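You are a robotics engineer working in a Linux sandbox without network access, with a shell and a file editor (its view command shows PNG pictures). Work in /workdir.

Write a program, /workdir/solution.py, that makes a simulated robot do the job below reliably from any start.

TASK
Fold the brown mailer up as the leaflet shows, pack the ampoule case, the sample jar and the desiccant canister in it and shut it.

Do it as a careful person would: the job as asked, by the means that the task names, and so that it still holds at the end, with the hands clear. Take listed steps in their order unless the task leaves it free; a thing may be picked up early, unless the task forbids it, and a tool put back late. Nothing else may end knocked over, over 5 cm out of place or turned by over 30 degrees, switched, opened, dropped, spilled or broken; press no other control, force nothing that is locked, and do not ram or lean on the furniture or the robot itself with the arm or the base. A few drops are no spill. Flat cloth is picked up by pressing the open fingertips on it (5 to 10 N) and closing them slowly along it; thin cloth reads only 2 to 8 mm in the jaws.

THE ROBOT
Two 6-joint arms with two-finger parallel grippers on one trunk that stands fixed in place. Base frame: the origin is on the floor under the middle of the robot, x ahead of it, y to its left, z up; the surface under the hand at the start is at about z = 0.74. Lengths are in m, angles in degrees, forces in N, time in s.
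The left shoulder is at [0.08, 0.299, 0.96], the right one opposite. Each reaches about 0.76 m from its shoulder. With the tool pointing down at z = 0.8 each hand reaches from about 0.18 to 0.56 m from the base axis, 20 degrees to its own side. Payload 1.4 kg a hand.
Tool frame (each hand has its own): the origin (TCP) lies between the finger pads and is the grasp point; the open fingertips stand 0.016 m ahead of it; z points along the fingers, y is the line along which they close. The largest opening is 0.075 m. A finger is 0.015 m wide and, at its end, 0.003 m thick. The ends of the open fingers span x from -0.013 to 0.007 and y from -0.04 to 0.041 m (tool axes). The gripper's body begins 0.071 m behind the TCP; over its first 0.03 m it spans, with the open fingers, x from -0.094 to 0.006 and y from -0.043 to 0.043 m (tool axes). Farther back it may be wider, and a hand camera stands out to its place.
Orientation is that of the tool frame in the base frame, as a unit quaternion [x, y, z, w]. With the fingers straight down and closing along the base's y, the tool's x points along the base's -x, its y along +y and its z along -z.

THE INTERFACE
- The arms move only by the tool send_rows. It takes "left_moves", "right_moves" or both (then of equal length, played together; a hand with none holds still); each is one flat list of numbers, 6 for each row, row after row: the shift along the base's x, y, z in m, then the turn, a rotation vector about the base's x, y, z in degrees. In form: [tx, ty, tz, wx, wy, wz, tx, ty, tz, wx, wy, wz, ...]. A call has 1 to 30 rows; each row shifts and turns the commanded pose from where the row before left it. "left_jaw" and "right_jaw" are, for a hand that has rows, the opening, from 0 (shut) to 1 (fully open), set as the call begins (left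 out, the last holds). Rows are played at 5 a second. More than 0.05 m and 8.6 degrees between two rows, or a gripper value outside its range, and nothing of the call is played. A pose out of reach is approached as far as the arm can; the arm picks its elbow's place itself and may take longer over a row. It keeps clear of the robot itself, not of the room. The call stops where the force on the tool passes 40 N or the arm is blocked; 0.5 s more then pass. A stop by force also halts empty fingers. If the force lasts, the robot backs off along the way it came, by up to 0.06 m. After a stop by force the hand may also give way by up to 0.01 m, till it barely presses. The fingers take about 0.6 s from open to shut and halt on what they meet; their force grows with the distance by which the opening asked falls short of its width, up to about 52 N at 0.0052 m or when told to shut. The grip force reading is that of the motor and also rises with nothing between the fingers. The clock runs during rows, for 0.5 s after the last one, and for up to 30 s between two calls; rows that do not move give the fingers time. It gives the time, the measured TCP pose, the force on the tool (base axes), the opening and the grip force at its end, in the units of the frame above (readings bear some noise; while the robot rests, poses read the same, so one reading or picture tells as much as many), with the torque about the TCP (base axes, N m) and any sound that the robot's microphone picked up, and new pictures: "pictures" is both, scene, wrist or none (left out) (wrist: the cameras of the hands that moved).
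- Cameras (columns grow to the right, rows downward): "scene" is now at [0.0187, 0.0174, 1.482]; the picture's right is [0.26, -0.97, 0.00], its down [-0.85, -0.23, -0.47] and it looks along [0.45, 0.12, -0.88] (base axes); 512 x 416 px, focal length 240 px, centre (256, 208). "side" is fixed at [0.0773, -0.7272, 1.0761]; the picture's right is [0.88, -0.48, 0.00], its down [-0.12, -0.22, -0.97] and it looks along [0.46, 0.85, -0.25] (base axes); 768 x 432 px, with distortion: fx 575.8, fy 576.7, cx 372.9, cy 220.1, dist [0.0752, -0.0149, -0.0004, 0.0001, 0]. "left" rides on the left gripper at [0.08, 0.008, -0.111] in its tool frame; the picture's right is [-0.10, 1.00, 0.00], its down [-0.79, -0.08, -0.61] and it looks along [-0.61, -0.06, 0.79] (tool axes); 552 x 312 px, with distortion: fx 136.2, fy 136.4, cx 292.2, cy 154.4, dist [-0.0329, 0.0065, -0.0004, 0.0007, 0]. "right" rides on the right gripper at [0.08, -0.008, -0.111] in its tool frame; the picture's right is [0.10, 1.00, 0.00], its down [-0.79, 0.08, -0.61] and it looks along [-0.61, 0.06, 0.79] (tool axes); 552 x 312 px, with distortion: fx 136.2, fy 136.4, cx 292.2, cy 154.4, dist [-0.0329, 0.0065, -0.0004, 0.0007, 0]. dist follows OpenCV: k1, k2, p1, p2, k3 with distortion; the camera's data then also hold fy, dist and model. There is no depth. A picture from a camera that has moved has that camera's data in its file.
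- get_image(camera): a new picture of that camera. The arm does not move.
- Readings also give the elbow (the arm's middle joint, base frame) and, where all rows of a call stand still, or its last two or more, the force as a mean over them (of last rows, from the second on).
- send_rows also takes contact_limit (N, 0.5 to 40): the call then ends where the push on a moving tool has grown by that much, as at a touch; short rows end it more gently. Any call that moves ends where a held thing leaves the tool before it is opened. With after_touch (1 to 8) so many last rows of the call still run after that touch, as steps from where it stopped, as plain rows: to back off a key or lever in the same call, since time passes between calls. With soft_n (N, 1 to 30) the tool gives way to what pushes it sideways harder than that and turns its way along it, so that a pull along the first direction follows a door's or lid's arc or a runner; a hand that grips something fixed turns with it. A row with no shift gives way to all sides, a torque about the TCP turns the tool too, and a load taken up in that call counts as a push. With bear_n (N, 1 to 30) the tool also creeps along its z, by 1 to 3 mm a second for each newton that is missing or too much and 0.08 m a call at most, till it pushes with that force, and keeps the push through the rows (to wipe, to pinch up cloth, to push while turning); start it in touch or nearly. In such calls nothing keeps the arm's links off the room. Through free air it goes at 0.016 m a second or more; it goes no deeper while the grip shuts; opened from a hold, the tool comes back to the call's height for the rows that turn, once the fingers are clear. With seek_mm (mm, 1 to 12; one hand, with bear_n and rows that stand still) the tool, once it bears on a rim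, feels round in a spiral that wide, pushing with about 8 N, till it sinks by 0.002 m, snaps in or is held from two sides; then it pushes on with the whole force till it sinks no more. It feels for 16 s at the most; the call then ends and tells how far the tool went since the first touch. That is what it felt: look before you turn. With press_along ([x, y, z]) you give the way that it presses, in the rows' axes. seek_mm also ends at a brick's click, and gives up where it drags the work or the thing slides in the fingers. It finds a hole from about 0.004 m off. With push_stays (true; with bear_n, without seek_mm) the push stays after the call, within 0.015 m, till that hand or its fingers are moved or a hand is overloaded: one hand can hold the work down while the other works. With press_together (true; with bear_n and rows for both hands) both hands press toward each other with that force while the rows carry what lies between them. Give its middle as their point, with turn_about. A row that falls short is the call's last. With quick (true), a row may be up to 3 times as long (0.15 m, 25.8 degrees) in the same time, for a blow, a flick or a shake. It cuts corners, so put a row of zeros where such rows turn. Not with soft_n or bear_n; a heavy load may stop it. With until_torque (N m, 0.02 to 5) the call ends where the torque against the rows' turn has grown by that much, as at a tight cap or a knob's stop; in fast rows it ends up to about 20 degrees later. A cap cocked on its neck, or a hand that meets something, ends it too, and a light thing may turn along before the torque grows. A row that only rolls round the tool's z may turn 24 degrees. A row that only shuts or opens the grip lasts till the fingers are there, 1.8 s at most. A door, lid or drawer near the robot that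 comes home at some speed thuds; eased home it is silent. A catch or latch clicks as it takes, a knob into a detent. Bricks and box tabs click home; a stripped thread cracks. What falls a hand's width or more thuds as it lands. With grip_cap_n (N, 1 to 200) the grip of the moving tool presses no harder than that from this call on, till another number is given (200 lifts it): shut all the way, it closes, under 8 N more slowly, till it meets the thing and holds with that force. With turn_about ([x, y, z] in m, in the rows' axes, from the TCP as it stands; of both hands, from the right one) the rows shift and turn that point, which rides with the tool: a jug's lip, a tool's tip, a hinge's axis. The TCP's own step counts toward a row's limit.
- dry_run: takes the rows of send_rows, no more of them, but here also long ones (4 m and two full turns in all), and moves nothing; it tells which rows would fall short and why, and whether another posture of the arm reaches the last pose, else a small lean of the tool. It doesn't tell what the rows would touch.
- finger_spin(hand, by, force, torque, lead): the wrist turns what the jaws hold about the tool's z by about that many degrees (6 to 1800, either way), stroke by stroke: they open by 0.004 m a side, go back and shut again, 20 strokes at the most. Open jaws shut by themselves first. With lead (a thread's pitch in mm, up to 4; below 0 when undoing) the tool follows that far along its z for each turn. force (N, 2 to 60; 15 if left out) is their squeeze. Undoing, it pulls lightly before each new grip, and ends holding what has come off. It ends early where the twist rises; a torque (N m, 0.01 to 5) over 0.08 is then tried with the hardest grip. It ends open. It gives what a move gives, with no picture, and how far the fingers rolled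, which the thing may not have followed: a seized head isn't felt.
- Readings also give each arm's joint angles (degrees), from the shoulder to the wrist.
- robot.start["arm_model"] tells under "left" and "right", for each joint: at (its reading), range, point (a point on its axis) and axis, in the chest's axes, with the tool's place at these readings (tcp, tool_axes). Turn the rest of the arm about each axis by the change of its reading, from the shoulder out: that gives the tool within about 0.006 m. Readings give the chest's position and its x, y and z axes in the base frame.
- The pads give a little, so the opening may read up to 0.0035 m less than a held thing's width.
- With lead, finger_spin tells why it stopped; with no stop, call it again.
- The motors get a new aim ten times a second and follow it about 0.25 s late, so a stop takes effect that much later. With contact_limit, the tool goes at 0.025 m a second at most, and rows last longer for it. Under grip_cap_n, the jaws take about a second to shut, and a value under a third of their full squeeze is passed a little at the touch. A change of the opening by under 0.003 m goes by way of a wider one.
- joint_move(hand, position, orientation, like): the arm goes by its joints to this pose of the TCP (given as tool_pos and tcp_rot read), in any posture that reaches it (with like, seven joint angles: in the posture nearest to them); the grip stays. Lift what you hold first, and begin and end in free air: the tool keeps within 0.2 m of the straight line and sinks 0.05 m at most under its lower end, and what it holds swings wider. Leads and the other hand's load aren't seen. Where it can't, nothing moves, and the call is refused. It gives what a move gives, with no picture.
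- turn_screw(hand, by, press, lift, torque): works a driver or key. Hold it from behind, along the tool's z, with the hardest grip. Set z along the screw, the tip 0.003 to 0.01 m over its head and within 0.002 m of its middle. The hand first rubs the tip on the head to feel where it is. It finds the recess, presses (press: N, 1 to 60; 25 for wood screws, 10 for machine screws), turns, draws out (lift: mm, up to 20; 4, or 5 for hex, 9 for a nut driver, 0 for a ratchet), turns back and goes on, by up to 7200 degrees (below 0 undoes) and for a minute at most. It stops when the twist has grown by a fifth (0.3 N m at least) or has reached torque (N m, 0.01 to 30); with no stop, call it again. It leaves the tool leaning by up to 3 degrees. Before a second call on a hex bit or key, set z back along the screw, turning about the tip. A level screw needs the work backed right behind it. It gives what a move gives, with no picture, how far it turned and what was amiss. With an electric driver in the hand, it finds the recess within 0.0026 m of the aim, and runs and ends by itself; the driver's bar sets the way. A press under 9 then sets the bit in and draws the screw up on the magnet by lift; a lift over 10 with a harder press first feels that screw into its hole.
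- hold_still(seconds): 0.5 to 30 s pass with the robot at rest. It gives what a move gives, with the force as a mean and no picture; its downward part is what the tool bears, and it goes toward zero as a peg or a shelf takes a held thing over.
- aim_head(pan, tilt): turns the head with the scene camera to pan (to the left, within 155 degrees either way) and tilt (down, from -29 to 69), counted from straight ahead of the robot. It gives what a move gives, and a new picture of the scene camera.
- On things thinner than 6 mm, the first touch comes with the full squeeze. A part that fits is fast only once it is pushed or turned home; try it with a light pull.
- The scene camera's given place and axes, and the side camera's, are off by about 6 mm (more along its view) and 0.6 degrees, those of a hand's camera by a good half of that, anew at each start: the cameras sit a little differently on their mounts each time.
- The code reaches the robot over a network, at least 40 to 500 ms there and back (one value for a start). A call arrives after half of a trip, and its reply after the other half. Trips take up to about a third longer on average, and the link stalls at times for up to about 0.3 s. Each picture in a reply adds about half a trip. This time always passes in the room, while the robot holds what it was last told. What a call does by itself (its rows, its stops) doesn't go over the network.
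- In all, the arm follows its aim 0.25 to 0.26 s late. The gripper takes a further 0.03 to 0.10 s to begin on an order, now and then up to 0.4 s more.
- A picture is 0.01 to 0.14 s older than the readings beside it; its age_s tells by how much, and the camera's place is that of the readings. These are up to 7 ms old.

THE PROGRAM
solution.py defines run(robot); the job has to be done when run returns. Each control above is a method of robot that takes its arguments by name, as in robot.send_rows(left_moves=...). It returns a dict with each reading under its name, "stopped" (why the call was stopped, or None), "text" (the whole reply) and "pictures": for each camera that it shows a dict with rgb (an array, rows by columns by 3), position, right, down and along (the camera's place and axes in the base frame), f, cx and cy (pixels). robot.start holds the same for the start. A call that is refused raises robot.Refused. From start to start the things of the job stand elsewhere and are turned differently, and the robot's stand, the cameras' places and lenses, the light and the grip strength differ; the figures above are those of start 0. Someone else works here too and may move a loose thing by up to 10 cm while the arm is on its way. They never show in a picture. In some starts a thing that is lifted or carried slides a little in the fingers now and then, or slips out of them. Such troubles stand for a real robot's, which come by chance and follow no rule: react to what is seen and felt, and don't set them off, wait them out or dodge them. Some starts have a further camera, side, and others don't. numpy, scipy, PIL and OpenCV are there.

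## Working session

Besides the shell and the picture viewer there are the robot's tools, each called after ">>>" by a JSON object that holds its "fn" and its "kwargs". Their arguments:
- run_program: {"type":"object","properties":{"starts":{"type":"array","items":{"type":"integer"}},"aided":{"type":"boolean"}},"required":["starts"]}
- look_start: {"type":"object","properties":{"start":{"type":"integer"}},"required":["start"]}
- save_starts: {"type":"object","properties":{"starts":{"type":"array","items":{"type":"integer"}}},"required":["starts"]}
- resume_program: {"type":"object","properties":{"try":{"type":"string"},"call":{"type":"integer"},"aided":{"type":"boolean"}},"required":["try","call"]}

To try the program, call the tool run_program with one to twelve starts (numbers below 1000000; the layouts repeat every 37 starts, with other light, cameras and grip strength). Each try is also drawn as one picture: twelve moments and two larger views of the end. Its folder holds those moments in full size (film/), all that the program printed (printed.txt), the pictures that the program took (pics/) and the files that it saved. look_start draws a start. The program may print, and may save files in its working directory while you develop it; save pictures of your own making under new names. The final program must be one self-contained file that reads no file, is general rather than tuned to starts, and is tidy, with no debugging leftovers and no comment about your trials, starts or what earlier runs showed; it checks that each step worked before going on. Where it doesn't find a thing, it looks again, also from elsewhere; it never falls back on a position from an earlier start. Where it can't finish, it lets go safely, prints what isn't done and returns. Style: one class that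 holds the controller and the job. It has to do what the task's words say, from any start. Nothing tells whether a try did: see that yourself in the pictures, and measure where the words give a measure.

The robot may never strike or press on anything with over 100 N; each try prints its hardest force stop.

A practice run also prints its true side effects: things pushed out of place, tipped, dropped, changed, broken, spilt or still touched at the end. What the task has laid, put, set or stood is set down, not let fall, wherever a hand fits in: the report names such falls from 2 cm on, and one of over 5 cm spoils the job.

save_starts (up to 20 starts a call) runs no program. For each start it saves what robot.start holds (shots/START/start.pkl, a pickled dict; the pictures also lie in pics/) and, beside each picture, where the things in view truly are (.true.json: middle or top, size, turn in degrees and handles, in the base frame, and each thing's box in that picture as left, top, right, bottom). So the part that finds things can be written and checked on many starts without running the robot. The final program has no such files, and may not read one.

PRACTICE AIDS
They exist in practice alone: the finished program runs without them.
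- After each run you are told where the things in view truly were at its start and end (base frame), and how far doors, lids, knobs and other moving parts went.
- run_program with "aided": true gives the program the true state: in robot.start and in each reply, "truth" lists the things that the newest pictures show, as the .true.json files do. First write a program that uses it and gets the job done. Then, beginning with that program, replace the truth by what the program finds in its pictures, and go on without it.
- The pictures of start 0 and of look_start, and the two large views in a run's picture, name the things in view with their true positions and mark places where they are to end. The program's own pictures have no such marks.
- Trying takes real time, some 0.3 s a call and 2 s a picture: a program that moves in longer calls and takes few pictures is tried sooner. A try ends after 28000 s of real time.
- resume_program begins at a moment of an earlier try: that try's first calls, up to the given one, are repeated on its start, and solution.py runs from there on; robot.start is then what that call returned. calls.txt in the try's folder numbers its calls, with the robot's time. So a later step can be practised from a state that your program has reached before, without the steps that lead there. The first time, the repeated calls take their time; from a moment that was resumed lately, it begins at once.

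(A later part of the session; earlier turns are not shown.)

```bash
cd /workdir; cat steps.py
```

```text
from dev import *
def lift(P,h,hinge,r,R,top,push,grip):
    hinge=hinge@pose((3,-1.5,0)); out=lambda d,z,f=0,dn=0:(apply(hinge,(r+d,z,0)),R,hinge[:3,:3]@(-f,-dn,0))
    for k in range(4):
        P.go(h,[out(7,14),out(6,4),out(6,0,0,1.5),out(2,0,0,1.5),out(-1,0,2,2),out(-1,0,grip,2)],jaw=0,step=10,tag='push',braced=OTHER[h])
        P.go(h,[out(-1,1,grip,0)]+[around(hinge,a*top,r-1,R,0,push*min(1,a*3),grip) for a in (.12,.3,.55,.8,1)],braced=OTHER[h],tag='lift')
        a,rr=P.polar(h,hinge); P.say('   ',a,rr-r); ok=abs(rr-r)<12
        P.go(h,[around(hinge,a,rr,R,0,0,grip/2),around(hinge,a*.7,r-1,R,0,0,grip/2),around(hinge,a*.4,r-1,R,0,0,3),around(hinge,a*.3,r+2,R),out(12,25)] if ok else [around(hinge,a,r+13,R),out(12,30)],tag='off',braced=OTHER[h])
        if ok or P.mock: return
def press(P,h,p,R,f=18,z=3):
    z+=3*abs(R[2,1])+7*abs(R[2,0]); P.go(h,[((*p,40),R),((*p,12),R),((*p,z),R),((*p,z),R,(0,0,-f))],step=25,jaw=0)
def release(P,h,to=[],d=30):
    t=inv(P.box())@P.aim[h][0]; P.go(h,[(t[:3,3],t[:3,:3]),(t[:3,3]+(0,0,d) if t[2,2]<-.8 else t[:3,3]-d*t[:3,2],t[:3,:3])]+to)
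def hop(P,h,p,R,z=None,jaw=None,**o):
    """up to z, over by the joints, down"""
    t=P.aim[h][0]; g=P.at(p,R)[0]
    if z is None: return P.travel(h,g,jaw,**o)
    up=lambda m:pose((m[0,3],m[1,3],max(m[2,3],TABLE+z)),m[:3,:3])
    if t[2,3]<TABLE+z-1: P.move({h:[(up(t),np.zeros(3))]},45)
    P.travel(h,up(g),jaw,**(o if p[2]>=z else {}))
    if p[2]<z: P.go(h,[(p,R)],45,**o)
def park(P,h,z=170,**o):
    g=inv(P.box())@pose((290,SIDE[h]*310,TABLE+z),attitude(-SIDE[h]*50)); hop(P,h,g[:3,3],g[:3,:3],z,**o)
def carry(P,goal,h):
    end=P.box(np.r_[np.zeros(60),goal])
    for _ in range(4):
        box=P.box(); 
        if norm((end-box)[:3,3])<12 and abs(wrap(goal[2]-P.x[62]))<4: return
        best=[]; th=P.crease('front')
        for h in [h]:
            for u in (-35,35,-62,62):
                for hd in (0,180):
                    for pitch in (0,25):
                        g=pose(apply(P.frame('front'),(u,-90,1.5)),rot((90-th,0,0))@attitude(hd,pitch))
                        ok=[P.reaches(h,blend(box,end,t)@g) and P.reaches(h,blend(box,end,t)@g@pose((0,0,-50)),20) for t in np.linspace(0,1,11)]+[False]
                        best.append((ok.index(False)-1,-len(best),h,g))
        n,_,h,g=max(best); P.say('carry',n,h,g[:3,3])
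        above=g@pose((0,0,-45)); hop(P,h,above[:3,3],above[:3,:3],82,jaw=30)
        P.go(h,[(g[:3,3],g[:3,:3])],15); P.go(h,[(g[:3,3],g[:3,:3])],jaw=0,rest=2,tag='grasp')
        if not P.mock and P.gap(h)<.3: raise Setback('empty')
        rel=inv(P.tip(h))@box
        P.move({h:[(blend(box,end,t/10)@g,np.zeros(3)) for t in range(1,n+1)]},20,tag='carry')
        b=P.tip(h)@rel; P.x[BOX]=b[0,3],b[1,3],atand(b[1,0],b[0,0]); P.loosen(3,2); P.say('  box',P.x[BOX])
        P.move({h:[P.aim[h]]},jaws={h:30},rest=2); release(P,h,d=45)
def ear(P,h,which,goal=160):
    s=-SIDE[h]; t=1 if which=='back' else -1; name=h+' '+which+' ear'; spot=(123*s,79*t); R=attitude(90+35*s,25,30*s) if which=='front' else attitude(90,25,52*s)
    far=112 if t>0 else -110
    P.go(h,[((175*s,0,60),R)]*(t>0)+[((165*s,far,45),R)],jaw=0); P.go(h,[((140*s,far,24),R),((116*s,far,18),R)],20,tag='beside')
    P.go(h,[((118*s,85*t,20),R,(0,-t,0)),P.behind(name,0,spot,R,1.5)],20,tag='round')
    a=P.bend(h,name,0,goal,spot,R,stride=40)
    P.now=P.robot.hold_still(seconds=6)
    P.go(h,[P.behind(name,b,spot,R,max(0,(b-90)/35)) for b in(130,105,80,65)],15,tag='back'); p=P.behind(name,65,spot,R)[0]
    P.go(h,[(p+(40*s,0,20),R)],25)
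    P.assume(name,0.58*a,6)
def ears(P,h):
    s=-SIDE[h]; o=OTHER[h]; R=attitude(90,22,-s*15)
    hop(P,h,(175*s,-90,80),attitude(90+35*s,25,30*s),80,jaw=0)
    hop(P,o,(-42*s,0,70),R,100,jaw=0); press(P,o,(-42*s,0),R,17)
    ear(P,h,'front'); ear(P,h,'back')
def roll_pose(P,h,phi,rho=38,v=0,pitch=12,outer=90,slack=0):
    s=-SIDE[h]; ch={h+' outer':outer,h+' rim':phi/2,h+' inner':phi/2}
    Fi,Fo=P.frame(h+' inner',**ch),P.frame(h+' outer',**ch)
    pi,po=apply(Fi,(s*(158+rho),v,0)),apply(Fo,(s*(151.3-rho),v,0))
    lean=min(atand(pi[2]-po[2],s*(po[0]-pi[0])),55); R=attitude(90,pitch,s*lean); y=np.array([-s*cosd(lean),0,sind(lean)])
    gap=min(norm(pi-po)+slack,75)
    return (pi-y*gap/2,R,3.2*(Fi[:3,2]+(Fo[:3,2] if gap<75 else 0))),gap
def grip_pose(P,o,angle=None):
    s=-SIDE[o]; th=P.crease('front') if angle is None else angle
    return pose(apply(P.frame('front',front=th),(50*s,-88,1.5)),attitude(90+90*s,22,-(90-th)*s))
def clamp(P,o,f=12):
    g=grip_pose(P,o); a=g@pose((0,0,-45)); hop(P,o,a[:3,3],a[:3,:3],100,jaw=34)
    P.go(o,[(g[:3,3],g[:3,:3])],15); P.go(o,[(g[:3,3],g[:3,:3])],jaw=0,rest=1)
    g=grip_pose(P,o,91); P.go(o,[(g[:3,3],g[:3,:3]),(g[:3,3],g[:3,:3],(0,0,-f))],10,tag='clamp'); P.assume('front',90,2)
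def unclamp(P,o):
    g=grip_pose(P,o); P.go(o,[(g[:3,3],g[:3,:3])]); P.go(o,[(g[:3,3],g[:3,:3])],jaw=30,rest=1); P.go(o,[(g[:3,3]+(0,0,50),g[:3,:3])])
def side(P,h,f=12):
    s=-SIDE[h]; o=OTHER[h]; L=attitude(90,0,58*s)
    hop(P,h,(235*s,-20,50),L,90,jaw=0)
    clamp(P,o); g=grip_pose(P,o,91); up=pose((0,0,30))@about(np.array([0,-54,0]),(18,0,0))@g
    P.go(o,[(g[:3,3],g[:3,:3]),(up[:3,3],up[:3,:3])],15,tag='raise'); P.snap(half=(160,110))
    H=hinge_at((93.3*s,0,1.5),(s,0,0))
    P.go(h,[((228*s,-20,11),L),((202*s,-20,10),L)],step=15,tag='under')
    P.go(o,[(g[:3,3],g[:3,:3]),(g[:3,3],g[:3,:3],(0,0,-f))],15,tag='set')
    P.go(h,[around(H,a,r,L,4,1.2) for a,r in((12,107),(25,103),(45,97),(65,93))],step=25,tag='up',braced=o)
    P.go(h,[around(H,a,r,L,4,1.4) for a,r in((80,92),(95,92))],step=25,tag='up',braced=o); P.snap(h)
    P.go(h,[around(H,70,92,L,4,.5),around(H,40,96,L,4),around(H,30,140,L)],tag='off')
    square(P,h); P.save('s1')
    roll(P,h)
def roll(P,h):
    o=OTHER[h]; w,g=roll_pose(P,h,0,outer=35)
    P.go(h,[(w[0]+(-20*SIDE[h],0,10),w[1])],jaw=75,rest=1)
    P.go(h,[w[:2]]+[roll_pose(P,h,0,outer=a)[0] for a in(60,75,90)],step=15,tag='roll0',braced=o)
    P.go(h,[roll_pose(P,h,a)[0] for a in(20,40,60)],step=15,tag='roll60',braced=o); P.snap(h)
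    for phi in(80,100,120,135,150,165,180):
        w,g=roll_pose(P,h,phi); P.go(h,[w],jaw=g,step=10,tag='roll%d'%phi,braced=o)
        if phi in(100,150): P.snap(h)
    P.go(h,[w],jaw=0,rest=3,tag='squeeze'); P.snap(h); return w
def walls(P):
    h='right' if abs(wrap(P.x[62]))>90 else 'left'; o=OTHER[h]; g=-SIDE[h]; U=30*g
    A=lambda lean,pitch=0:attitude(90+90*g,pitch,g*lean); Rr=A(55); Rl=A(-52)
    release(P,h,[((U,280,50),A(0))])
    P.go(o,[((U,-72,70),A(-25))]); press(P,o,(U,-72),A(-25),20)
    HF=hinge_at((U,-54,1.5),(0,-1,0)); HB=hinge_at((U,54,1.5),(0,1,0)); H0=hinge_at((U,-54,1.5),(0,1,0))
    lift(P,h,hinge_at((U,112.2,1.5),(0,1,0)),155.8,A(0),50,1.2,9)
    under=[((U,284,14),Rr),((U,272,5),Rr),((U,250,6),Rr)]
    P.go(h,under,step=15)
    P.go(h,[around(H0,a,r,Rr,4,.7) for a,r in((6,301),(15,294),(25,284),(35,277),(45,273),(55,270),(66,268),(75,268))],step=35,tag='up')
    P.go(h,[around(H0,a,r,Rr,4,0) for a,r in((55,272),(40,280),(26,292),(16,305),(10,340))],step=45)
    release(P,o,[((U,-130,40),Rl)]); P.note('front set')
    P.go(h,[((U,270,80),A(45)),((U,50,70),A(45))]); press(P,h,(U,16),A(45))
    P.go(o,[((U,-122,14),Rl),((U,-112,6),Rl),around(HF,18,46,Rl,4)],step=15,tag='under')
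    a=P.bend(o,'front',15,130,(U,-103),Rl); crush(P,o,'front',(U,-105),Rl,15)
    P.go(o,[P.behind('front',b,(U,-100),Rl,max(0,(b-85)/14)) for b in(130,110,90,75)]+[((U,-85,80),Rl)],braced=h,tag='back')
    release(P,h,[((U,200,70),Rr),((U,290,60),Rr)]); P.assume('front',86,4)
    R=A(-3); P.go(o,[((U,-60,90),A(-20)),((U,-22,75),R)]); press(P,o,(U,-22),R,15)
    P.go(h,under,step=15)
    P.go(h,[around(HB,a,r,Rr,4,1) for a,r in((8,195),(20,195),(35,197),(50,200),(65,200),(80,200),(92,198))],step=40,tag='up')
    P.go(h,[around(HB,a,r,Rr,4,0) for a,r in((75,198),(55,198),(35,198))]+[((U,228,60),Rr),((U,200,25),Rr),((U,150,14),Rr),((U,110,14),Rr),((U,98,18),Rr)],step=35,tag='in')
    a=P.bend(h,'back',25,130,(U,106),Rr); crush(P,h,'back',(U,108),Rr,30,26)
    P.go(h,[P.behind('back',b,(U,100),Rr,max(0,(b-85)/10)) for b in(130,110,90,70)]+[((U,110,25),Rr),((U,250,30),Rr),((U,290,60),Rr)],braced=o,tag='back')
    release(P,o,d=80); P.assume('back',91,5); P.assume('lid',-46,8); P.assume('front',94,3); [P.assume(a+b,-44,5) for a in HANDS for b in(' front ear',' back ear')]; P.cheat()
def square(P,h):
    s=-SIDE[h]; R=attitude(90,0,55*s); spot=(80*s,92)
    P.go(h,[((225*s,60,60),R),((190*s,95,30),R),P.behind('back',50,spot,R)]+[P.behind('back',a,spot,R,f) for a,f in((70,0),(85,2),(95,4),(85,1),(70,0))]+[((100*s,85,30),R),((190*s,95,30),R),((235*s,60,60),R)],25,tag='back in')
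def look(P,show=False):
    for h in HANDS: hop(P,h,(-170*SIDE[h],0,130),attitude(90-60*SIDE[h],10,0),110,pictures='both' if h=='right' else 'none')
    P.loosen(3,2); P.see('right','left','scene',show=show); P.cheat(box=norm(truth_of(P.robot.truth)[0][:3]-P.x[BOX])>4) if not P.mock else 0
def W(m,f=(0,0,0)): return (m[:3,3],m[:3,:3],f)
def tilt(P,h,top=80):
    s=-SIDE[h]; th=P.crease('front')
    G=lambda a:pose(apply(P.frame('front',front=a),(15*s,-86,1.5)),rot((90-a,0,0))@attitude(90+90*s,-22))
    g=G(th); a=pose((0,-8,45))@g; hop(P,h,a[:3,3],a[:3,:3],100,jaw=34)
    P.go(h,[W(g)],15); P.go(h,[W(g)],jaw=0,rest=1,tag='grasp')
    g=G(85); T=lambda a:about(np.array([93.3*s,0,1.5]),(0,s*a,0))@g
    P.go(h,[W(g)]+[W(T(a)) for a in np.linspace(0,top,6)[1:4]],20,tag='tilt')
    P.go(h,[W(T(a)) for a in np.linspace(0,top,6)[4:]],20,tag='tilt'); P.snap(half=(200,140),at=(0,0,100))
    P.now=P.robot.hold_still(seconds=4)
    P.go(h,[W(T(a)) for a in np.linspace(top,0,6)[1:]],20,tag='down')
    P.go(h,[W(g)],jaw=30,rest=1); P.go(h,[W(pose((0,0,60))@g)],tag='off')
def roll_pose(P,h,phi,rho=40,v=0,pitch=15,outer=90):
    s=-SIDE[h]; ch={h+' outer':outer,h+' rim':min(phi*.85,90),h+' inner':phi-min(phi*.85,90)}
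    Fi=P.frame(h+' inner',**ch); pi=apply(Fi,(s*(158+rho),v,0))
    lean=min(35,(180-phi)/2); R=attitude(90,pitch,s*lean); y=np.array([-s*cosd(lean),0,sind(lean)])
    gap=min((94.8-s*pi[0])/cosd(lean),75) if phi>70 else 75
    return (pi-y*gap/2,R,3*(Fi[:3,2]+((-s,0,0) if gap<75 else np.zeros(3)))),gap
def roll(P,h,o=None):
    s=-SIDE[h]; a0=P.crease(h+' outer'); H=hinge_at((93.3*s,0,1.5),(s,0,0)); L=attitude(90,15,28*s)
    p=around(H,a0-14,118,L,4); hop(P,h,p[0]+(15*s,0,30),L,110,jaw=0)
    P.go(h,[(p[0]+(15*s,0,0),L),p]+[around(H,a,r,L,4,1.3) for a,r in((a0,110),(65,104),(80,104),(90,104))],step=25,tag='up',braced=o)
    w,g=roll_pose(P,h,0); y=w[1][:,1]*np.sign(w[1][2,1])
    for gap in(20,45,75): P.go(h,[(w[0]+y*(75-gap-3)/2,w[1],w[2]/2)],jaw=gap,step=15,braced=o)
    P.go(h,[roll_pose(P,h,a)[0] for a in(20,40,60)],step=15,tag='roll60',braced=o); P.snap(h)
    for phi in(80,100,120,135,150,165,180):
        w,g=roll_pose(P,h,phi); P.go(h,[w],jaw=g,step=10,tag='roll%d'%phi,braced=o)
        if phi in(100,150): P.snap(h)
    P.go(h,[w],jaw=0,rest=3,tag='squeeze'); P.snap(h); return w
def square(P,h):
    s=-SIDE[h]; name=h+' back ear'; th=P.crease('back')
    G=lambda a:pose(apply(P.frame(name,**{'back':a,name:91}),(120*s,86,1.5)),rot((a-90,0,0))@attitude(90,28))
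    g=G(th); a=g@pose((0,0,-45)); hop(P,h,a[:3,3],a[:3,:3],100,jaw=36)
    P.go(h,[W(g)],15); P.go(h,[W(g)],jaw=0,rest=1,tag='ear')
    P.go(h,[W(G(a),(0,-1,-f)) for a,f in((85,2),(94,5))],15,tag='square',rest=3,braced=OTHER[h]); g=G(90)
    P.go(h,[W(g)],15); P.go(h,[W(g)],jaw=24,rest=1); P.go(h,[W(g@pose((0,0,-50)))],tag='off'); P.assume('back',85,2)
def seat(P,h,f=22):
    s=-SIDE[h]; o=OTHER[h]; R=attitude(90-90*s,35); p=np.array([88.5*s,33,0]); G=attitude(90,38)
    P.go(h,[((90*s,-3,18),attitude(90,15))],jaw=15,rest=1); P.go(h,[((90*s,-14,18),G)],10); P.go(h,[((90*s,-14,18),G)],jaw=0,rest=2,grip_cap_n=8,tag='regrip')
    unclamp(P,o); hop(P,o,(20*s,25,95),R,95,jaw=0)
    P.go(o,[(p+(-8*s,0,80),R),(p+(0,0,70),R)],15,tag='over'); P.snap(o)
    for k in(5,10,16,f): P.go(o,[(p+(0,0,65),R,(0,0,-k))],15,tag='seat',rest=2)
    P.snap(h); P.go(h,[((90*s,-14,18),G)],jaw=0,rest=3,grip_cap_n=200,tag='hard')
    P.go(o,[(p+(0,0,65),R),(p+(-30*s,0,90),R)],tag='up')
    P.go(h,[((90*s,-14,18),G)],jaw=34,rest=3,tag='let'); P.snap(h)
def crush(P,h,name,spot,R,t,f=22):
    P.go(h,[P.behind(name,a,spot,R,k) for a,k in((140,10),(147,f))],step=15,braced=OTHER[h],tag='crush')
    for _ in range(t//15): P.now=P.robot.hold_still(seconds=15); P.note('held',*P.felt(h,name,147))
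def pin(P,o,f=17):
    s=-SIDE[o]; A=lambda lean:attitude(90+90*s,9,-s*lean); P.cheat()
    top=lambda w,a,r=21:apply(P.frame(o+' '+w+' ear',**{w:a}),((90+r)*s,109*(1 if w=='back' else -1),1.5))
    tb,tf=P.crease('back'),P.crease('front'); b1=top('back',88); gap=min(75,b1[1]-top('front',tf)[1]-3)
    def way(p,lean,gap,F=(0,0,0)):
        R=A(lean); y=R[:,1]*np.sign(R[1,1]); return (p-y*(gap+3)/2,R,F)
    b0=top('back',tb); w=way(b0+(0,0,25),-7,gap); hop(P,o,*w[:2],100,jaw=gap)
    P.touch[o]=np.array([0,np.sign(A(0)[1,1])*(gap+3)/2,0])
    P.go(o,[way(b0+(0,0,8),-7,gap),way(b0,-7,gap),way(b0,-7,gap,(0,0,-8))],10,tag='land')
    P.go(o,[way(top('back',a),-7,gap,(0,-1,-8)) for a in np.linspace(tb,88,4)[1:]],10,tag='back')
    P.touch[o]=np.zeros(3)
    lean=atand(top('front',tf)[2]-b1[2],gap)
    P.go(o,[way(b1,-lean,gap,(0,0,-f))],10,tag='both')
    end=b1[1]-top('front',90)[1]-3
    for t in(.5,1): P.go(o,[way(b1,-lean*(1-t),gap+t*(end-gap),(0,0,-f))],jaw=gap+t*(end-gap),rest=1,tag='close')
def roll2(P,h,o=None,rho=12):
    s=-SIDE[h]; a0=P.crease(h+' outer'); H=hinge_at((93.3*s,0,1.5),(s,0,0)); L=attitude(90,15,28*s)
    p=around(H,a0-14,118,L,4); hop(P,h,p[0]+(15*s,0,30),L,110,jaw=0)
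    P.go(h,[(p[0]+(15*s,0,0),L),p]+[around(H,a,r,L,4,1.3) for a,r in((a0,110),(65,108),(80,108),(90,108))],step=25,tag='up',braced=o)
    def on(rim,inner,rho,lean,f):
        F=P.frame(h+' inner',**{h+' outer':90,h+' rim':rim,h+' inner':inner}); return apply(F,(s*(158+rho),0,-1.5*cosd(rim+inner+lean))),attitude(90,15,s*lean),f*F[:3,2]
    P.go(h,[on(a,12,44,l,2.4) for a,l in((10,35),(30,35),(50,30))],step=15,tag='50',braced=o)
    P.go(h,[on(58,10,30,15,3),on(62,8,rho,14,5)],step=10,tag='slide',braced=o); P.snap(h)
    for a,f in((75,7),(88,8),(100,9),(105,13)): P.go(h,[on(a,10,rho,14,f)],step=10,tag='rim%d'%a,braced=o)
    P.snap(h); P.now=P.robot.hold_still(seconds=5)
    P.go(h,[on(80,6,rho,14,3),on(55,3,rho,14,0),((92*s,0,88),attitude(90,15,20*s))],step=10,tag='off'); P.save('r1')
    w,g=roll_pose(P,h,55); P.go(h,[(w[0]+(0,0,25),w[1])],jaw=75,rest=1); P.go(h,[w],step=15,tag='roll55')
    for phi in(80,100,120,135,150,165,180):
        w,g=roll_pose(P,h,phi); P.go(h,[w],jaw=min(75,g+3),step=10,tag='roll%d'%phi,braced=o)
        if phi in(120,): P.snap(h)
    P.go(h,[w],jaw=0,rest=3,tag='squeeze'); P.snap(h); return w
def both_ears(P,o,f=15,cap=3):
    s=-SIDE[o]; R=attitude(90,35); p=lambda z:(88.5*s,10,z)
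    hop(P,o,(88.5*s,-8,80),R,100,jaw=40)
    P.go(o,[((88.5*s,2,40),R),(p(14),R)],20,tag='deep'); P.go(o,[(p(13),R)],jaw=12,rest=1)
    P.go(o,[(p(7),R),(p(7),R,(0,0,-4))],5,tag='floor'); P.go(o,[(p(7),R,(0,0,-4))],jaw=0,rest=6,grip_cap_n=cap,tag='light')
    P.go(o,[(p(7),R,(0,0,-f))],10,tag='press')
def push_front(P,h,f=5):
    s=-SIDE[h]; R=attitude(90+30*s,30,20*s); spot=(60*s,-100); a=P.crease('front')
    hop(P,h,(110*s,-110,80),R,100,jaw=0)
    P.go(h,[P.behind('front',a-25,spot,R),P.behind('front',a,spot,R,1),P.behind('front',91,spot,R,f)],15,rest=2,tag='front',braced=OTHER[h])
    P.go(h,[P.behind('front',85,spot,R),P.behind('front',60,spot,R),((110*s,-110,80),R)],20,tag='off')
def push_back(P,h,f=5):
    s=-SIDE[h]; name=h+' back ear'; th=P.crease('back')
    G=lambda a:pose(apply(P.frame(name,**{'back':a,name:91}),(120*s,86,1.5)),rot((a-90,0,0))@attitude(90,20,12*s))
    g=G(th); a=g@pose((0,0,-45)); hop(P,h,a[:3,3],a[:3,:3],100,jaw=36)
    P.go(h,[W(g)],15); P.go(h,[W(g)],jaw=0,rest=1,tag='ear')
    P.go(h,[W(G(a),(0,-k*.8,-k*.6)) for a,k in((85,f/2),(91,f))],15,tag='square',rest=3,braced=OTHER[h]); g=G(90)
    P.go(h,[W(g)],15); P.go(h,[W(g)],jaw=24,rest=1); P.go(h,[W(g@pose((0,0,-50)))],tag='off')
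def ear(P,h,which,goal=158):
    s=-SIDE[h]; t=1 if which=='back' else -1; name=h+' '+which+' ear'; spot=(123*s,79*t); a=P.crease(name)
    if t<0:
        R=attitude(90+20*s,25,6*s); p=P.behind(name,a-25,spot,R)[0]
        hop(P,h,p+(0,-10,60),R,80,jaw=0); P.go(h,[(p,R)],20,tag='beside')
        a=P.bend(h,name,a,20,spot,R,stride=33); R=attitude(90+35*s,25,30*s)
    else:
        R=attitude(90,25,52*s)
        P.go(h,[((175*s,0,60),R),((165*s,112,45),R)],jaw=0); P.go(h,[((140*s,112,24),R),((116*s,112,18),R)],20,tag='beside')
        P.go(h,[((118*s,85,20),R,(0,-1,0)),P.behind(name,0,spot,R,1.5)],20,tag='round'); a=0
    a=P.bend(h,name,a,goal,spot,R,stride=40)
    P.now=P.robot.hold_still(seconds=6)
    P.go(h,[P.behind(name,b,spot,R,max(0,(b-90)/35)) for b in(130,105,80,65)],15,tag='back'); p=P.behind(name,65,spot,R)[0]
    P.go(h,[(p+(40*s,0,20),R)],25)
    P.assume(name,0.58*a,6)
def ears(P,h):
    s=-SIDE[h]; o=OTHER[h]; R=attitude(90,22,-s*15)
    hop(P,h,(175*s,-90,80),attitude(90+20*s,25,6*s),80,jaw=0)
    hop(P,o,(-42*s,0,70),R,100,jaw=0); P.go(o,[((-42*s,-5,14),R),((-42*s,-29,13),R)],20)
    P.go(o,[((-42*s,-29,6),R),((-42*s,-29,6),R,(0,0,-17))],10,tag='hold'); P.cheat()
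    ear(P,h,'front'); P.cheat(); ear(P,h,'back')
def unpress(P,o):
    t=inv(P.box())@P.aim[o][0]; p,R=t[:3,3],t[:3,:3]; P.go(o,[(p,R),(p+(0,0,8),R),(p+(0,25,15),R),(p+(0,25,95),R)])
def tilt(P,h,top=52):
    s=-SIDE[h]; th=P.crease('front')
    G=lambda a:pose(apply(P.frame('front',front=a),(18*s,-88,1.5)),rot((90-a,0,0))@attitude(90+90*s,4))
    g=G(th); a=pose((0,-6,45))@g; hop(P,h,a[:3,3],a[:3,:3],85,jaw=34)
    P.go(h,[W(g)],15); P.go(h,[W(g)],jaw=0,rest=1,tag='grasp')
    g=G(88); T=lambda a:about(np.array([93.3*s,0,1.5]),(0,s*a,0))@g
    P.go(h,[W(g)]+[W(T(a)) for a in np.linspace(0,top,5)[1:]],20,tag='tilt',rest=8)
    P.go(h,[W(T(a)) for a in np.linspace(top,0,5)[1:]],20,tag='down')
    P.go(h,[W(g)],jaw=30,rest=1); P.go(h,[W(pose((0,0,50))@g)],tag='off')
def hop(P,h,p,R,z=None,jaw=None,**o):
    """up to z, over by the joints, down"""
    t=P.aim[h][0]; g=P.at(p,R)[0]
    up=lambda m:pose((m[0,3],m[1,3],max(m[2,3],TABLE+z)),m[:3,:3])
    if t[2,3]<TABLE+z-1: P.move({h:[(up(t),np.zeros(3))]},45)
    P.travel(h,up(g),jaw,**(o if p[2]>=z else {}))
    if p[2]<z: P.go(h,[(p,R)],45,**o)
    P.resync(h)
def tilt(P,h,which,top=55):
    s=-SIDE[h]; t=1 if which=='back' else -1; name=h+' '+which+' ear'; th=P.crease(which)
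    G=lambda a:pose(apply(P.frame(name,**{which:a,name:90}),(s*(120 if t>0 else 116),t*82,1.5)),rot((t*(a-90),0,0))@attitude(90,28 if t>0 else 15))
    g=G(th); a=pose((0,0,48))@g; hop(P,h,a[:3,3],a[:3,:3],85,jaw=34)
    P.go(h,[W(g)],15); P.go(h,[W(g)],jaw=0,rest=1,tag='grasp')
    g=G(93); T=lambda a:about(np.array([93.3*s,0,1.5]),(0,s*a,0))@g
    P.go(h,[W(T(a),(0,0,-2)) for a in np.linspace(0,top,5)[1:]],20,tag='tilt',rest=8)
    g=G(90); P.go(h,[W(T(a),(0,0,-1)) for a in np.linspace(top,0,5)[1:]],20,tag='down')
    P.go(h,[W(g)],jaw=24,rest=1); P.go(h,[W(pose((0,0,50))@g)],tag='off')
def span(P,h,outer,rim,inner,lean,gap=None,rho=40,f=2.8,pitch=15,hug=0):
    """upper fingertip on the inner panel; gap so that the lower one lies on the outer wall"""
    s=-SIDE[h]; ch={h+' outer':outer,h+' rim':rim,h+' inner':inner}
    Fi,Fo=P.frame(h+' inner',**ch),P.frame(h+' outer',**ch); pi=apply(Fi,(s*(158+rho),0,0))
    R=attitude(90,pitch,s*lean); y=np.array([-s*cosd(lean),0,sind(lean)])
    if gap is None: gap=apply(inv(Fo),pi)[2]/(y@Fo[:3,2])
    return (pi-y*gap/2,R,f*Fi[:3,2]+hug*Fo[:3,2]),gap
def roll3(P,h,o):
    s=-SIDE[h]; a0=P.crease(h+' outer'); H=hinge_at((93.3*s,0,1.5),(s,0,0)); L=attitude(90,15,35*s)
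    p=around(H,a0-12,114,L,4); hop(P,h,p[0]+(22*s,0,25),L,85,jaw=0)
    P.go(h,[(p[0]+(22*s,0,0),L),p]+[around(H,a,r,L,4,1.3) for a,r in((a0,110),(45,107),(65,104),(80,104),(90,104))],step=25,tag='up',braced=o)
    for gap in(20,40,55): P.go(h,[span(P,h,90,10,5,38,gap+3,f=2)[0]],jaw=gap,step=15,braced=o)
    S=lambda *a,**k:span(P,h,*a,**k)[0]
    P.go(h,[S(90,a,12,42,56) for a in(20,35,50)],step=15,tag='50',braced=o)
    P.go(h,[S(75,76,11,45,55),S(55,104,10,50,55)],step=10,tag='wiggle',braced=o,rest=8); P.snap(h)
    P.go(h,[S(70,75,5,48,55,f=1),S(90,60,8,38,55,f=1.5,hug=2)],step=10,tag='in',braced=o)
    P.go(h,[S(90,82,12,29,55,hug=3)],step=10,tag='flat',braced=o); P.snap(h)
    for inner,lean in((30,25),(50,18),(65,11),(78,5),(88,0)):
        w,g=span(P,h,90,90,inner,lean,hug=3,f=3); P.go(h,[w],jaw=g,step=10,tag='roll%d'%inner,braced=o)
        if inner in(65,): P.snap(h)
    P.go(h,[w[:2]],jaw=0,rest=5,grip_cap_n=10,tag='squeeze'); P.snap(h)
    P.go(h,[w[:2]],jaw=30,rest=3,grip_cap_n=200,tag='let'); P.snap(h)
    return w
def roll3(P,h,o):
    s=-SIDE[h]; a0=P.crease(h+' outer'); H=hinge_at((93.3*s,0,1.5),(s,0,0)); L=attitude(90,15,35*s)
    p=around(H,a0-12,114,L,4); hop(P,h,p[0]+(22*s,0,25),L,85,jaw=0)
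    P.go(h,[(p[0]+(22*s,0,0),L),p]+[around(H,a,r,L,4,1.3) for a,r in((a0,110),(45,107),(65,106),(80,106),(90,106))],step=25,tag='up',braced=o)
    for gap in(28,56): P.go(h,[span(P,h,90,10,5,38,gap+3,f=2,rho=42)[0]],jaw=gap,step=15,braced=o)
    S=lambda *a,**k:span(P,h,*a,rho=44,**k)[0]
    P.go(h,[S(90,a,12,42,57) for a in(20,35,50)]+[S(90,66,12,34,56,hug=1),S(90,82,12,24,56,hug=2)],step=15,tag='flat',braced=o)
    for inner,lean in((28,15),(48,8)):
        w,g=span(P,h,90,96,inner,lean,hug=2,f=3,rho=47); P.go(h,[w],jaw=g,step=10,tag='roll%d'%inner,braced=o)
    R=attitude(90,12); w=lambda g,z,f=(0,0,0):((s*(94.8-g/2),0,z),R,f)
    P.go(h,[w(36,12,(-2*s,0,-2)),w(36,6,(-2*s,0,-2))],jaw=36,step=8,tag='deep',braced=o); P.snap(h)
    P.go(h,[w(28,6,(0,0,-2))],step=8,tag='shift',braced=o); still(P,h,0,7); P.note('squeeze',P.gap(h),P.where(h)); n=P.now.get('heard','').count('click')
    P.go(h,[w(10,8)],step=8,tag='mid'); n+=P.now.get('heard','').count('click'); still(P,h,30,3); n+=P.now.get('heard','').count('click')
    return n
def still(P,h,gap,rows=4,**o):
    hs=[h] if isinstance(h,str) else h
    P.now=P.robot.send_rows(**{k:v for h in hs for k,v in((h+'_moves',[0.]*6*rows),(h+'_jaw',gap/75))},**o)
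    if P.now['stopped']: P.say('STILL STOP',P.now['stopped']); [P.restart(h) for h in HANDS]
def rim_press(P,h,f=20,u=88.5):
    s=-SIDE[h]; R=attitude(90,12,8*s); hop(P,h,(u*s,0,80),R,85,jaw=0)
    P.go(h,[((u*s,0,66),R)],10,tag='over'); P.go(h,[((u*s,0,63),R),((u*s,0,63),R,(0,0,-f))],10,tag='rim',rest=2)
    P.go(h,[((u*s,0,63),R),((u*s,0,85),R)],tag='off')
def both(P,f,step=20,jaw=None,**o): return P.move({h:[P.at(*w) for w in f(h,-SIDE[h])] for h in HANDS},step,None if jaw is None else {h:jaw for h in HANDS},**o)
def wing_grip(P,h,a,e=22,r=64):
    s=-SIDE[h]; return P.frame(h+' wing',**{h+' wing':a})@pose((s*(82+e),112.2+r,1.5),np.array([[0,0,-s],[-1,0,0],[0,s,0]]))
def wings(P,a0=24,top=110,a2=20):
    G=lambda h,a,**k:wing_grip(P,h,a,**k); n=P.frame('lid')[:3,2]
    for h in HANDS: hop(P,h,G(h,0,e=72)[:3,3]-3*n,G(h,a0)[:3,:3],130,jaw=44)
    both(P,lambda h,s:[(G(h,0,e=24)[:3,3]-3*n,G(h,a0)[:3,:3])],15,tag='in'); P.snap('right')
    both(P,lambda h,s:[W(G(h,a0))],4,jaw=0,rest=2,tag='grasp')
    both(P,lambda h,s:[W(G(h,a)) for a in np.linspace(a0,top if s>0 else 50,6)[1:]],rest=8,tag='fold'); P.snap('scene',half=(80,55))
    both(P,lambda h,s:[W(G(h,a)) for a in np.linspace(50,top,5)[::-s]],rest=8,tag='fold2')
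    both(P,lambda h,s:[W(G(h,a)) for a in((80,55) if s<0 else (55,55))],tag='back')
    both(P,lambda h,s:[W(G(h,55)),W(G(h,55)),W(G(h,55,e=65))],jaw=30,tag='off')
    def V(h,a,gap,e=34,f=0):
        F=P.frame(h+' wing',**{h+' wing':a}); up=P.frame(h+' wing',**{h+' wing':a2})[:3,2]
        return apply(F,(-SIDE[h]*(82+e),176,0))-up*gap/2,G(h,a2)[:3,:3],f*F[:3,2]
    both(P,lambda h,s:[(V(h,50,47)[0]+(45*s,0,0)+15*n,G(h,30)[:3,:3]),(V(h,50,47)[0]+(30*s,0,0),G(h,a2)[:3,:3])],jaw=47,tag='out')
    both(P,lambda h,s:[V(h,a,47,f=f) for a,f in((50,0),(70,2),(90,3),(110,3),(125,2))],12,tag='push'); P.snap('right')
    both(P,lambda h,s:[V(h,148,29)],6,jaw=29,tag='148')
    both(P,lambda h,s:[V(h,160,24)],6); still(P,HANDS,0,18,grip_cap_n=15); P.note('pinch',P.gap('left'),P.gap('right')); P.snap('right')
    both(P,lambda h,s:[V(h,125,47)],6,jaw=47,grip_cap_n=200,tag='open')
    both(P,lambda h,s:[V(h,100,47),(V(h,90,47)[0]+(45*s,0,0),G(h,a2)[:3,:3])],15,tag='off')
    for h in HANDS: P.assume(h+' wing',95,5)
def hold_rim(P,o,f=27):
    s=-SIDE[o]; R=attitude(90,10,24*s); hop(P,o,(90*s,-10,85),R,110,jaw=0)
    P.go(o,[((90*s,-10,68),R)],10); P.go(o,[((90*s,-10,64),R),((90*s,-10,64),R,(0,0,-f))],10,tag='hold')
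def lower_lid(P,h):
    s=-SIDE[h]; o=OTHER[h]; a=P.crease('lid'); lean=lambda a:np.interp(a,(-10,70),(75,35))
    def B(a,f=0,spot=(58*s,238)):
        F=P.frame('tuck',lid=a); R=attitude(90,10,s*lean(a)); return apply(F,(*spot,-P.standoff('tuck',spot,F[:3,:3].T@R))),R,f/2*F[:3,2]
    p,R,_=B(a-8); hop(P,h,p+(45*s,0,0),R,130,jaw=0); P.go(h,[(p,R)],20,tag='behind')
    P.go(h,[B(b,f) for b,f in((a,1),(a/2,2),(0,2.5),(20,3),(40,3))],20,tag='lid40',braced=o); P.snap(h)
    P.go(h,[B(b,f) for b,f in((60,3),(75,3),(88,4))],15,tag='lid88',braced=o,rest=10); P.snap(h)
    P.go(h,[B(b,f) for b,f in((70,1),(50,0),(30,0))]+[(B(30)[0]+(50*s,0,10),B(30)[1])],20,tag='off',pictures='both'); P.assume('lid',48,5)
def fold_tuck(P,h,top=112):
    s=-SIDE[h]; o=OTHER[h]; a=P.crease('lid')
    G=lambda lid,t,d=28:P.frame('tuck',lid=lid,tuck=t)@pose((25*s,216.8+d,1.5),rot((0,0,-25*s))@np.array([[s,0,0],[0,0,-1],[0,s,0]]))
    g=G(a,0,75); hop(P,h,g[:3,3],g[:3,:3],170,jaw=50)
    P.go(h,[W(G(a,0))],15,tag='in'); P.go(h,[W(G(a,0))],jaw=0,rest=2,tag='grasp')
    P.go(h,[W(G(a+t*(-18-a),t*top)) for t in np.linspace(0,1,8)[1:]],15,tag='fold',braced=o,rest=5); P.snap(half=(160,110),at=(0,0,90))
    P.go(h,[W(G(-18+t*48,top+t*(60-top))) for t in np.linspace(0,1,5)[1:]],15,tag='back',braced=o)
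    P.go(h,[W(G(30,60))]*2+[W(G(30,60,75))],jaw=40,tag='off'); P.assume('lid',30,8); P.assume('tuck',58,5)
def shut(P,h):
    s=-SIDE[h]; o=OTHER[h]; a=P.crease('lid'); t=P.crease('tuck')
    def V(lid,tuck,lean,gap,d=28,f=0,down=0):
        F=P.frame('tuck',lid=lid,tuck=tuck); Q=rot((lean,0,0)); R=Q@attitude(90+90*s,25)
        return apply(F,(15*s,216.8+d,0))+Q[:,1]*gap/2,R,f*F[:3,2]+down*P.frame('lid',lid=lid)[:3,2]
    p,R,_=V(a,t,-5,44); hop(P,h,p+(0,0,30),R,190,jaw=44)
    P.go(h,[V(a,t,-5,44),V(a,t+12,-3,44,f=2),V(38,88,5,44,f=3,down=1)],10,tag='88',braced=o); P.snap(h)
    P.go(h,[V(50,112,18,31,down=2)],6,jaw=31,tag='112',braced=o); P.snap(h)
    P.go(h,[V(60,112,27,31,down=2),V(69,110,32,31,down=2)],6,tag='enter',braced=o); P.snap(h); P.snap(half=(160,110))
    Q=rot((25,0,0)); R=Q@attitude(90+90*s,25)
    T=lambda lid,f:(apply(P.frame('lid',lid=lid),(15*s,194,-3))-Q[:,1]*25,R,f*P.frame('lid',lid=lid)[:3,2])
    P.go(h,[T(69,2)],6,jaw=50,tag='open',braced=o)
    P.go(h,[T(80,4),T(90,5),T(90,10)],6,tag='press',braced=o,rest=25); P.snap(h)
    P.go(h,[T(90,0),(T(90,0)[0]+(0,0,60),R)],15,tag='off'); P.assume('lid',88,3); P.assume('tuck',88,3)
```

```bash
cd /workdir; cut -c1-220 v/last.txt | head -90
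```

```text
resync right -3,-5,-1
152 up L -95,1,106 e 3,1,-2 F 0,0,1 back=90 Lfe=89 Linn=5 Lout=85 Lrim=6 Rout=25 M=410,79,-98/0 
155 flat L -67,1,46 e 1,1,-1 F 2,0,-3 g55.9 Lfe=90 Linn=11 Lout=90 Lrim=85 M=411,79,-98/0 
156 roll28 L -69,2,28 e 2,2,0 F 0,0,-3 g49.4 Linn=25 Lrim=99 
157 roll48 L -73,2,23 e 3,2,4 F -1,1,-4 g37.5 Linn=42 
158 deep L -73,2,6 e 4,2,0 F 1,0,-2 g36.4 Linn=53 
160 shift L -76,2,5 e 4,2,-1 F -1,0,-2 g35.9 Linn=54 
STILL STOP stopped in row 1 (right hand): the force on the tool passed its limit at 40 N (the readings are from after the stop); the commanded pose is now the measured one
161 squeeze 8.4 [-86.8   2.1   4.8] Linn=112 Lrim=68
162 mid L -88,-1,5 e 2,-1,-3 F 0,0,1 g8.3 Linn=113 Lrim=67 M=406,79,-99/0 
169 over L -88,0,65 e 1,0,-1 F 0,0,0 back=88 Lbe=89 Lfe=89 Linn=60 Lout=52 Lrim=56 M=404,71,-100/0 
170 rim L -111,-48,3 e -23,-48,-60 F 2,1,1 back=85 front=92 Lbe=84 Lout=41 lid=-47 Rfe=88 M=395,32,-88/0 
171 off L -93,0,84 e -4,0,-1 F 1,0,0 Lwin=-2 
177 None L -9,57,65 e 33,57,58 F 0,0,0 back=88 front=91 Lbe=121 Lfe=96 Linn=70 Lout=61 Lrim=48 M=436,-23,-86/0 stopped in row 5 (left hand): the arm was blocked (forearm on the other arm); the commanded pose is now the m
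SETBACK stopped in row 5 (left hand): the arm was blocked (forearm on the other arm); th
```

View /workdir/v/last.png

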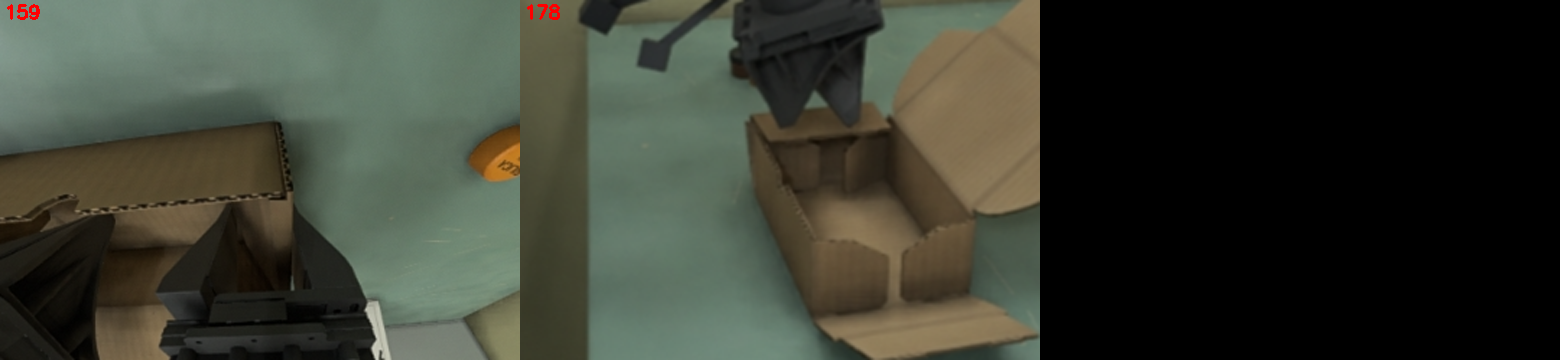

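```bash
cd /workdir; cut -c1-220 runs/052_start36/out.txt | head -60; python - <<'E'
import pickle
L=pickle.load(open('runs/054_start36/log.pkl','rb'))
for i,(n,k,r) in enumerate(L[4:18],151):
    print(i,n,r['left_force'],r['right_force'],r['left_finger_force'],r.get('heard'))
E
```

```text
resync right -2,-6,-1
152 up L -95,2,107 e 2,2,-1 F 0,-1,1 back=90 Lfe=89 Linn=5 Lout=85 Lrim=6 Rout=25 M=410,79,-98/0 
155 flat L -67,1,46 e 1,1,-1 F 1,0,-3 g56.1 Lfe=90 Linn=12 Lout=90 Lrim=85 
156 roll28 L -69,2,29 e 2,2,2 F 0,0,-3 g49.5 Linn=24 Lrim=99 M=411,79,-98/0 
157 roll48 L -74,3,24 e 2,3,5 F -1,0,-4 g38.0 Linn=41 
158 deep L -73,3,7 e 3,3,1 F 1,0,-2 g36.1 Linn=53 
  RESUMED
162 g22 L -81,3,7 e 2,3,0 F 1,-1,1 g22.1 Lbe=89 Lfe=89 Linn=85 Lout=89 Lrim=82 
  RESUMED
165 g9 L -90,-4,5 e 0,-4,-2 F 0,1,0 g9.2 back=89 Lbe=90 Lfe=90 Linn=98 Lout=90 Lrim=83 
: [44.5, 42.6, 0.0, 101.9, 7.8, 97.4, 55.1]
right_elbow: [0.2026, -0.1628, 1.154]
left joints allow a turn about the tool's z of: [130.0, -110.0]
chest position: [-0.0002, 0.0001, 0.96]
chest axes: [[1.0, 0.0, 0.0003], [0.0, 1.0, 0.0], [-0.0003, 0.0, 1.0]]
head pan, tilt: [9.6, 59.8]
stops so far: 1
167 squeeze L -90,-5,5 e 0,-5,-2 F 0,1,0 g8.5  
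168 let L -90,-4,8 e 0,-4,-4 F 0,0,1 g30.5 Linn=96 
resync right -7,-2,-9
  see right 365 234 412,77,-98
  see left 337 117 412,78,-98
  see scene 347 288 412,78,-98
176 done M=411,80,-98/0
182 up R 97,1,108 e 0,1,0 F -1,0,1 Rinn=5 Rout=86 Rrim=5 M=411,79,-98/0 
185 flat R 70,2,47 e 1,2,-1 F -1,-1,-1 g56.2 Rbe=92 Rfe=91 Rinn=11 Rout=90 Rrim=84 
186 roll28 R 71,2,29 e 0,2,2 F -1,0,-3 g49.2 Rfe=90 Rinn=24 Rrim=99 
187 roll48 R 76,3,22 e 0,3,3 F 0,0,-3 g37.7 Rinn=43 
188 deep R 77,2,9 e 0,2,3 F -2,-1,-2 g36.6 Rinn=52 
  RESUMED
192 g22 R 84,2,11 e 1,2,4 F -2,0,-1 g22.0 Rbe=89 Rfe=89 Rinn=84 Rout=89 Rrim=83 
  RESUMED
195 g9 R 91,2,10 e 1,2,3 F -1,0,-2 g9.5 back=88 Rbe=90 Rfe=90 Rinn=102 Rout=90 Rrim=78 
.1, 47.1, 0.0, 86.6, 35.6, 98.7, 50.4]
right_elbow: [0.2218, -0.1597, 1.1407]
right joints allow a turn about the tool's z of: [60.0, -170.0]
chest position: [-0.0003, 0.0, 0.96]
chest axes: [[1.0, 0.0, 0.0003], [0.0, 1.0, 0.0001], [-0.0003, -0.0001, 1.0]]
head pan, tilt: [9.6, 59.8]
stops so far: 1
197 squeeze R 91,2,10 e 1,2,3 F -1,0,-2 g8.2 Rinn=103 
198 let R 89,-1,12 e -1,-1,0 F 0,0,-1 g30.1 Rinn=101 
resync left -5,4,-2
  see right 361 175 413,77,-98
  see left 363 186 413,78,-98
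  see scene 387 315 413,78,-98
206 done Rinn=100 Rrim=79 M=411,78,-98/0
SAVED 052d1 call 206
151 send_rows [2.0, 1.3, 1.9] [-0.8, -1.3, 20.0] 43.7 None
152 send_rows [4.2, 1.2, -1.3] [-2.7, -3.4, 20.2] 43.4 None
153 send_rows [0.4, 0.1, 1.4] [-1.3, -3.5, 19.8] 0.0 None
154 send_rows [0.1, 0.1, 2.2] [-2.3, -2.4, 20.1] 0.0 None
155 send_rows [-1.7, 1.6, 0.5] [-1.4, -1.2, 20.7] 0.8 None
156 send_rows [-3.6, 0.3, 2.5] [-0.9, -1.6, 22.6] 0.8 None
157 send_rows [-0.8, 0.4, 2.3] [-1.9, -0.8, 22.8] 0.4 None
158 send_rows [-2.8, 2.0, 1.5] [-2.5, -4.2, 19.4] 1.2 NoneTraceback (most recent call last):
  File "<stdin>", line 4, in <module>
KeyError: 'left_force'
```

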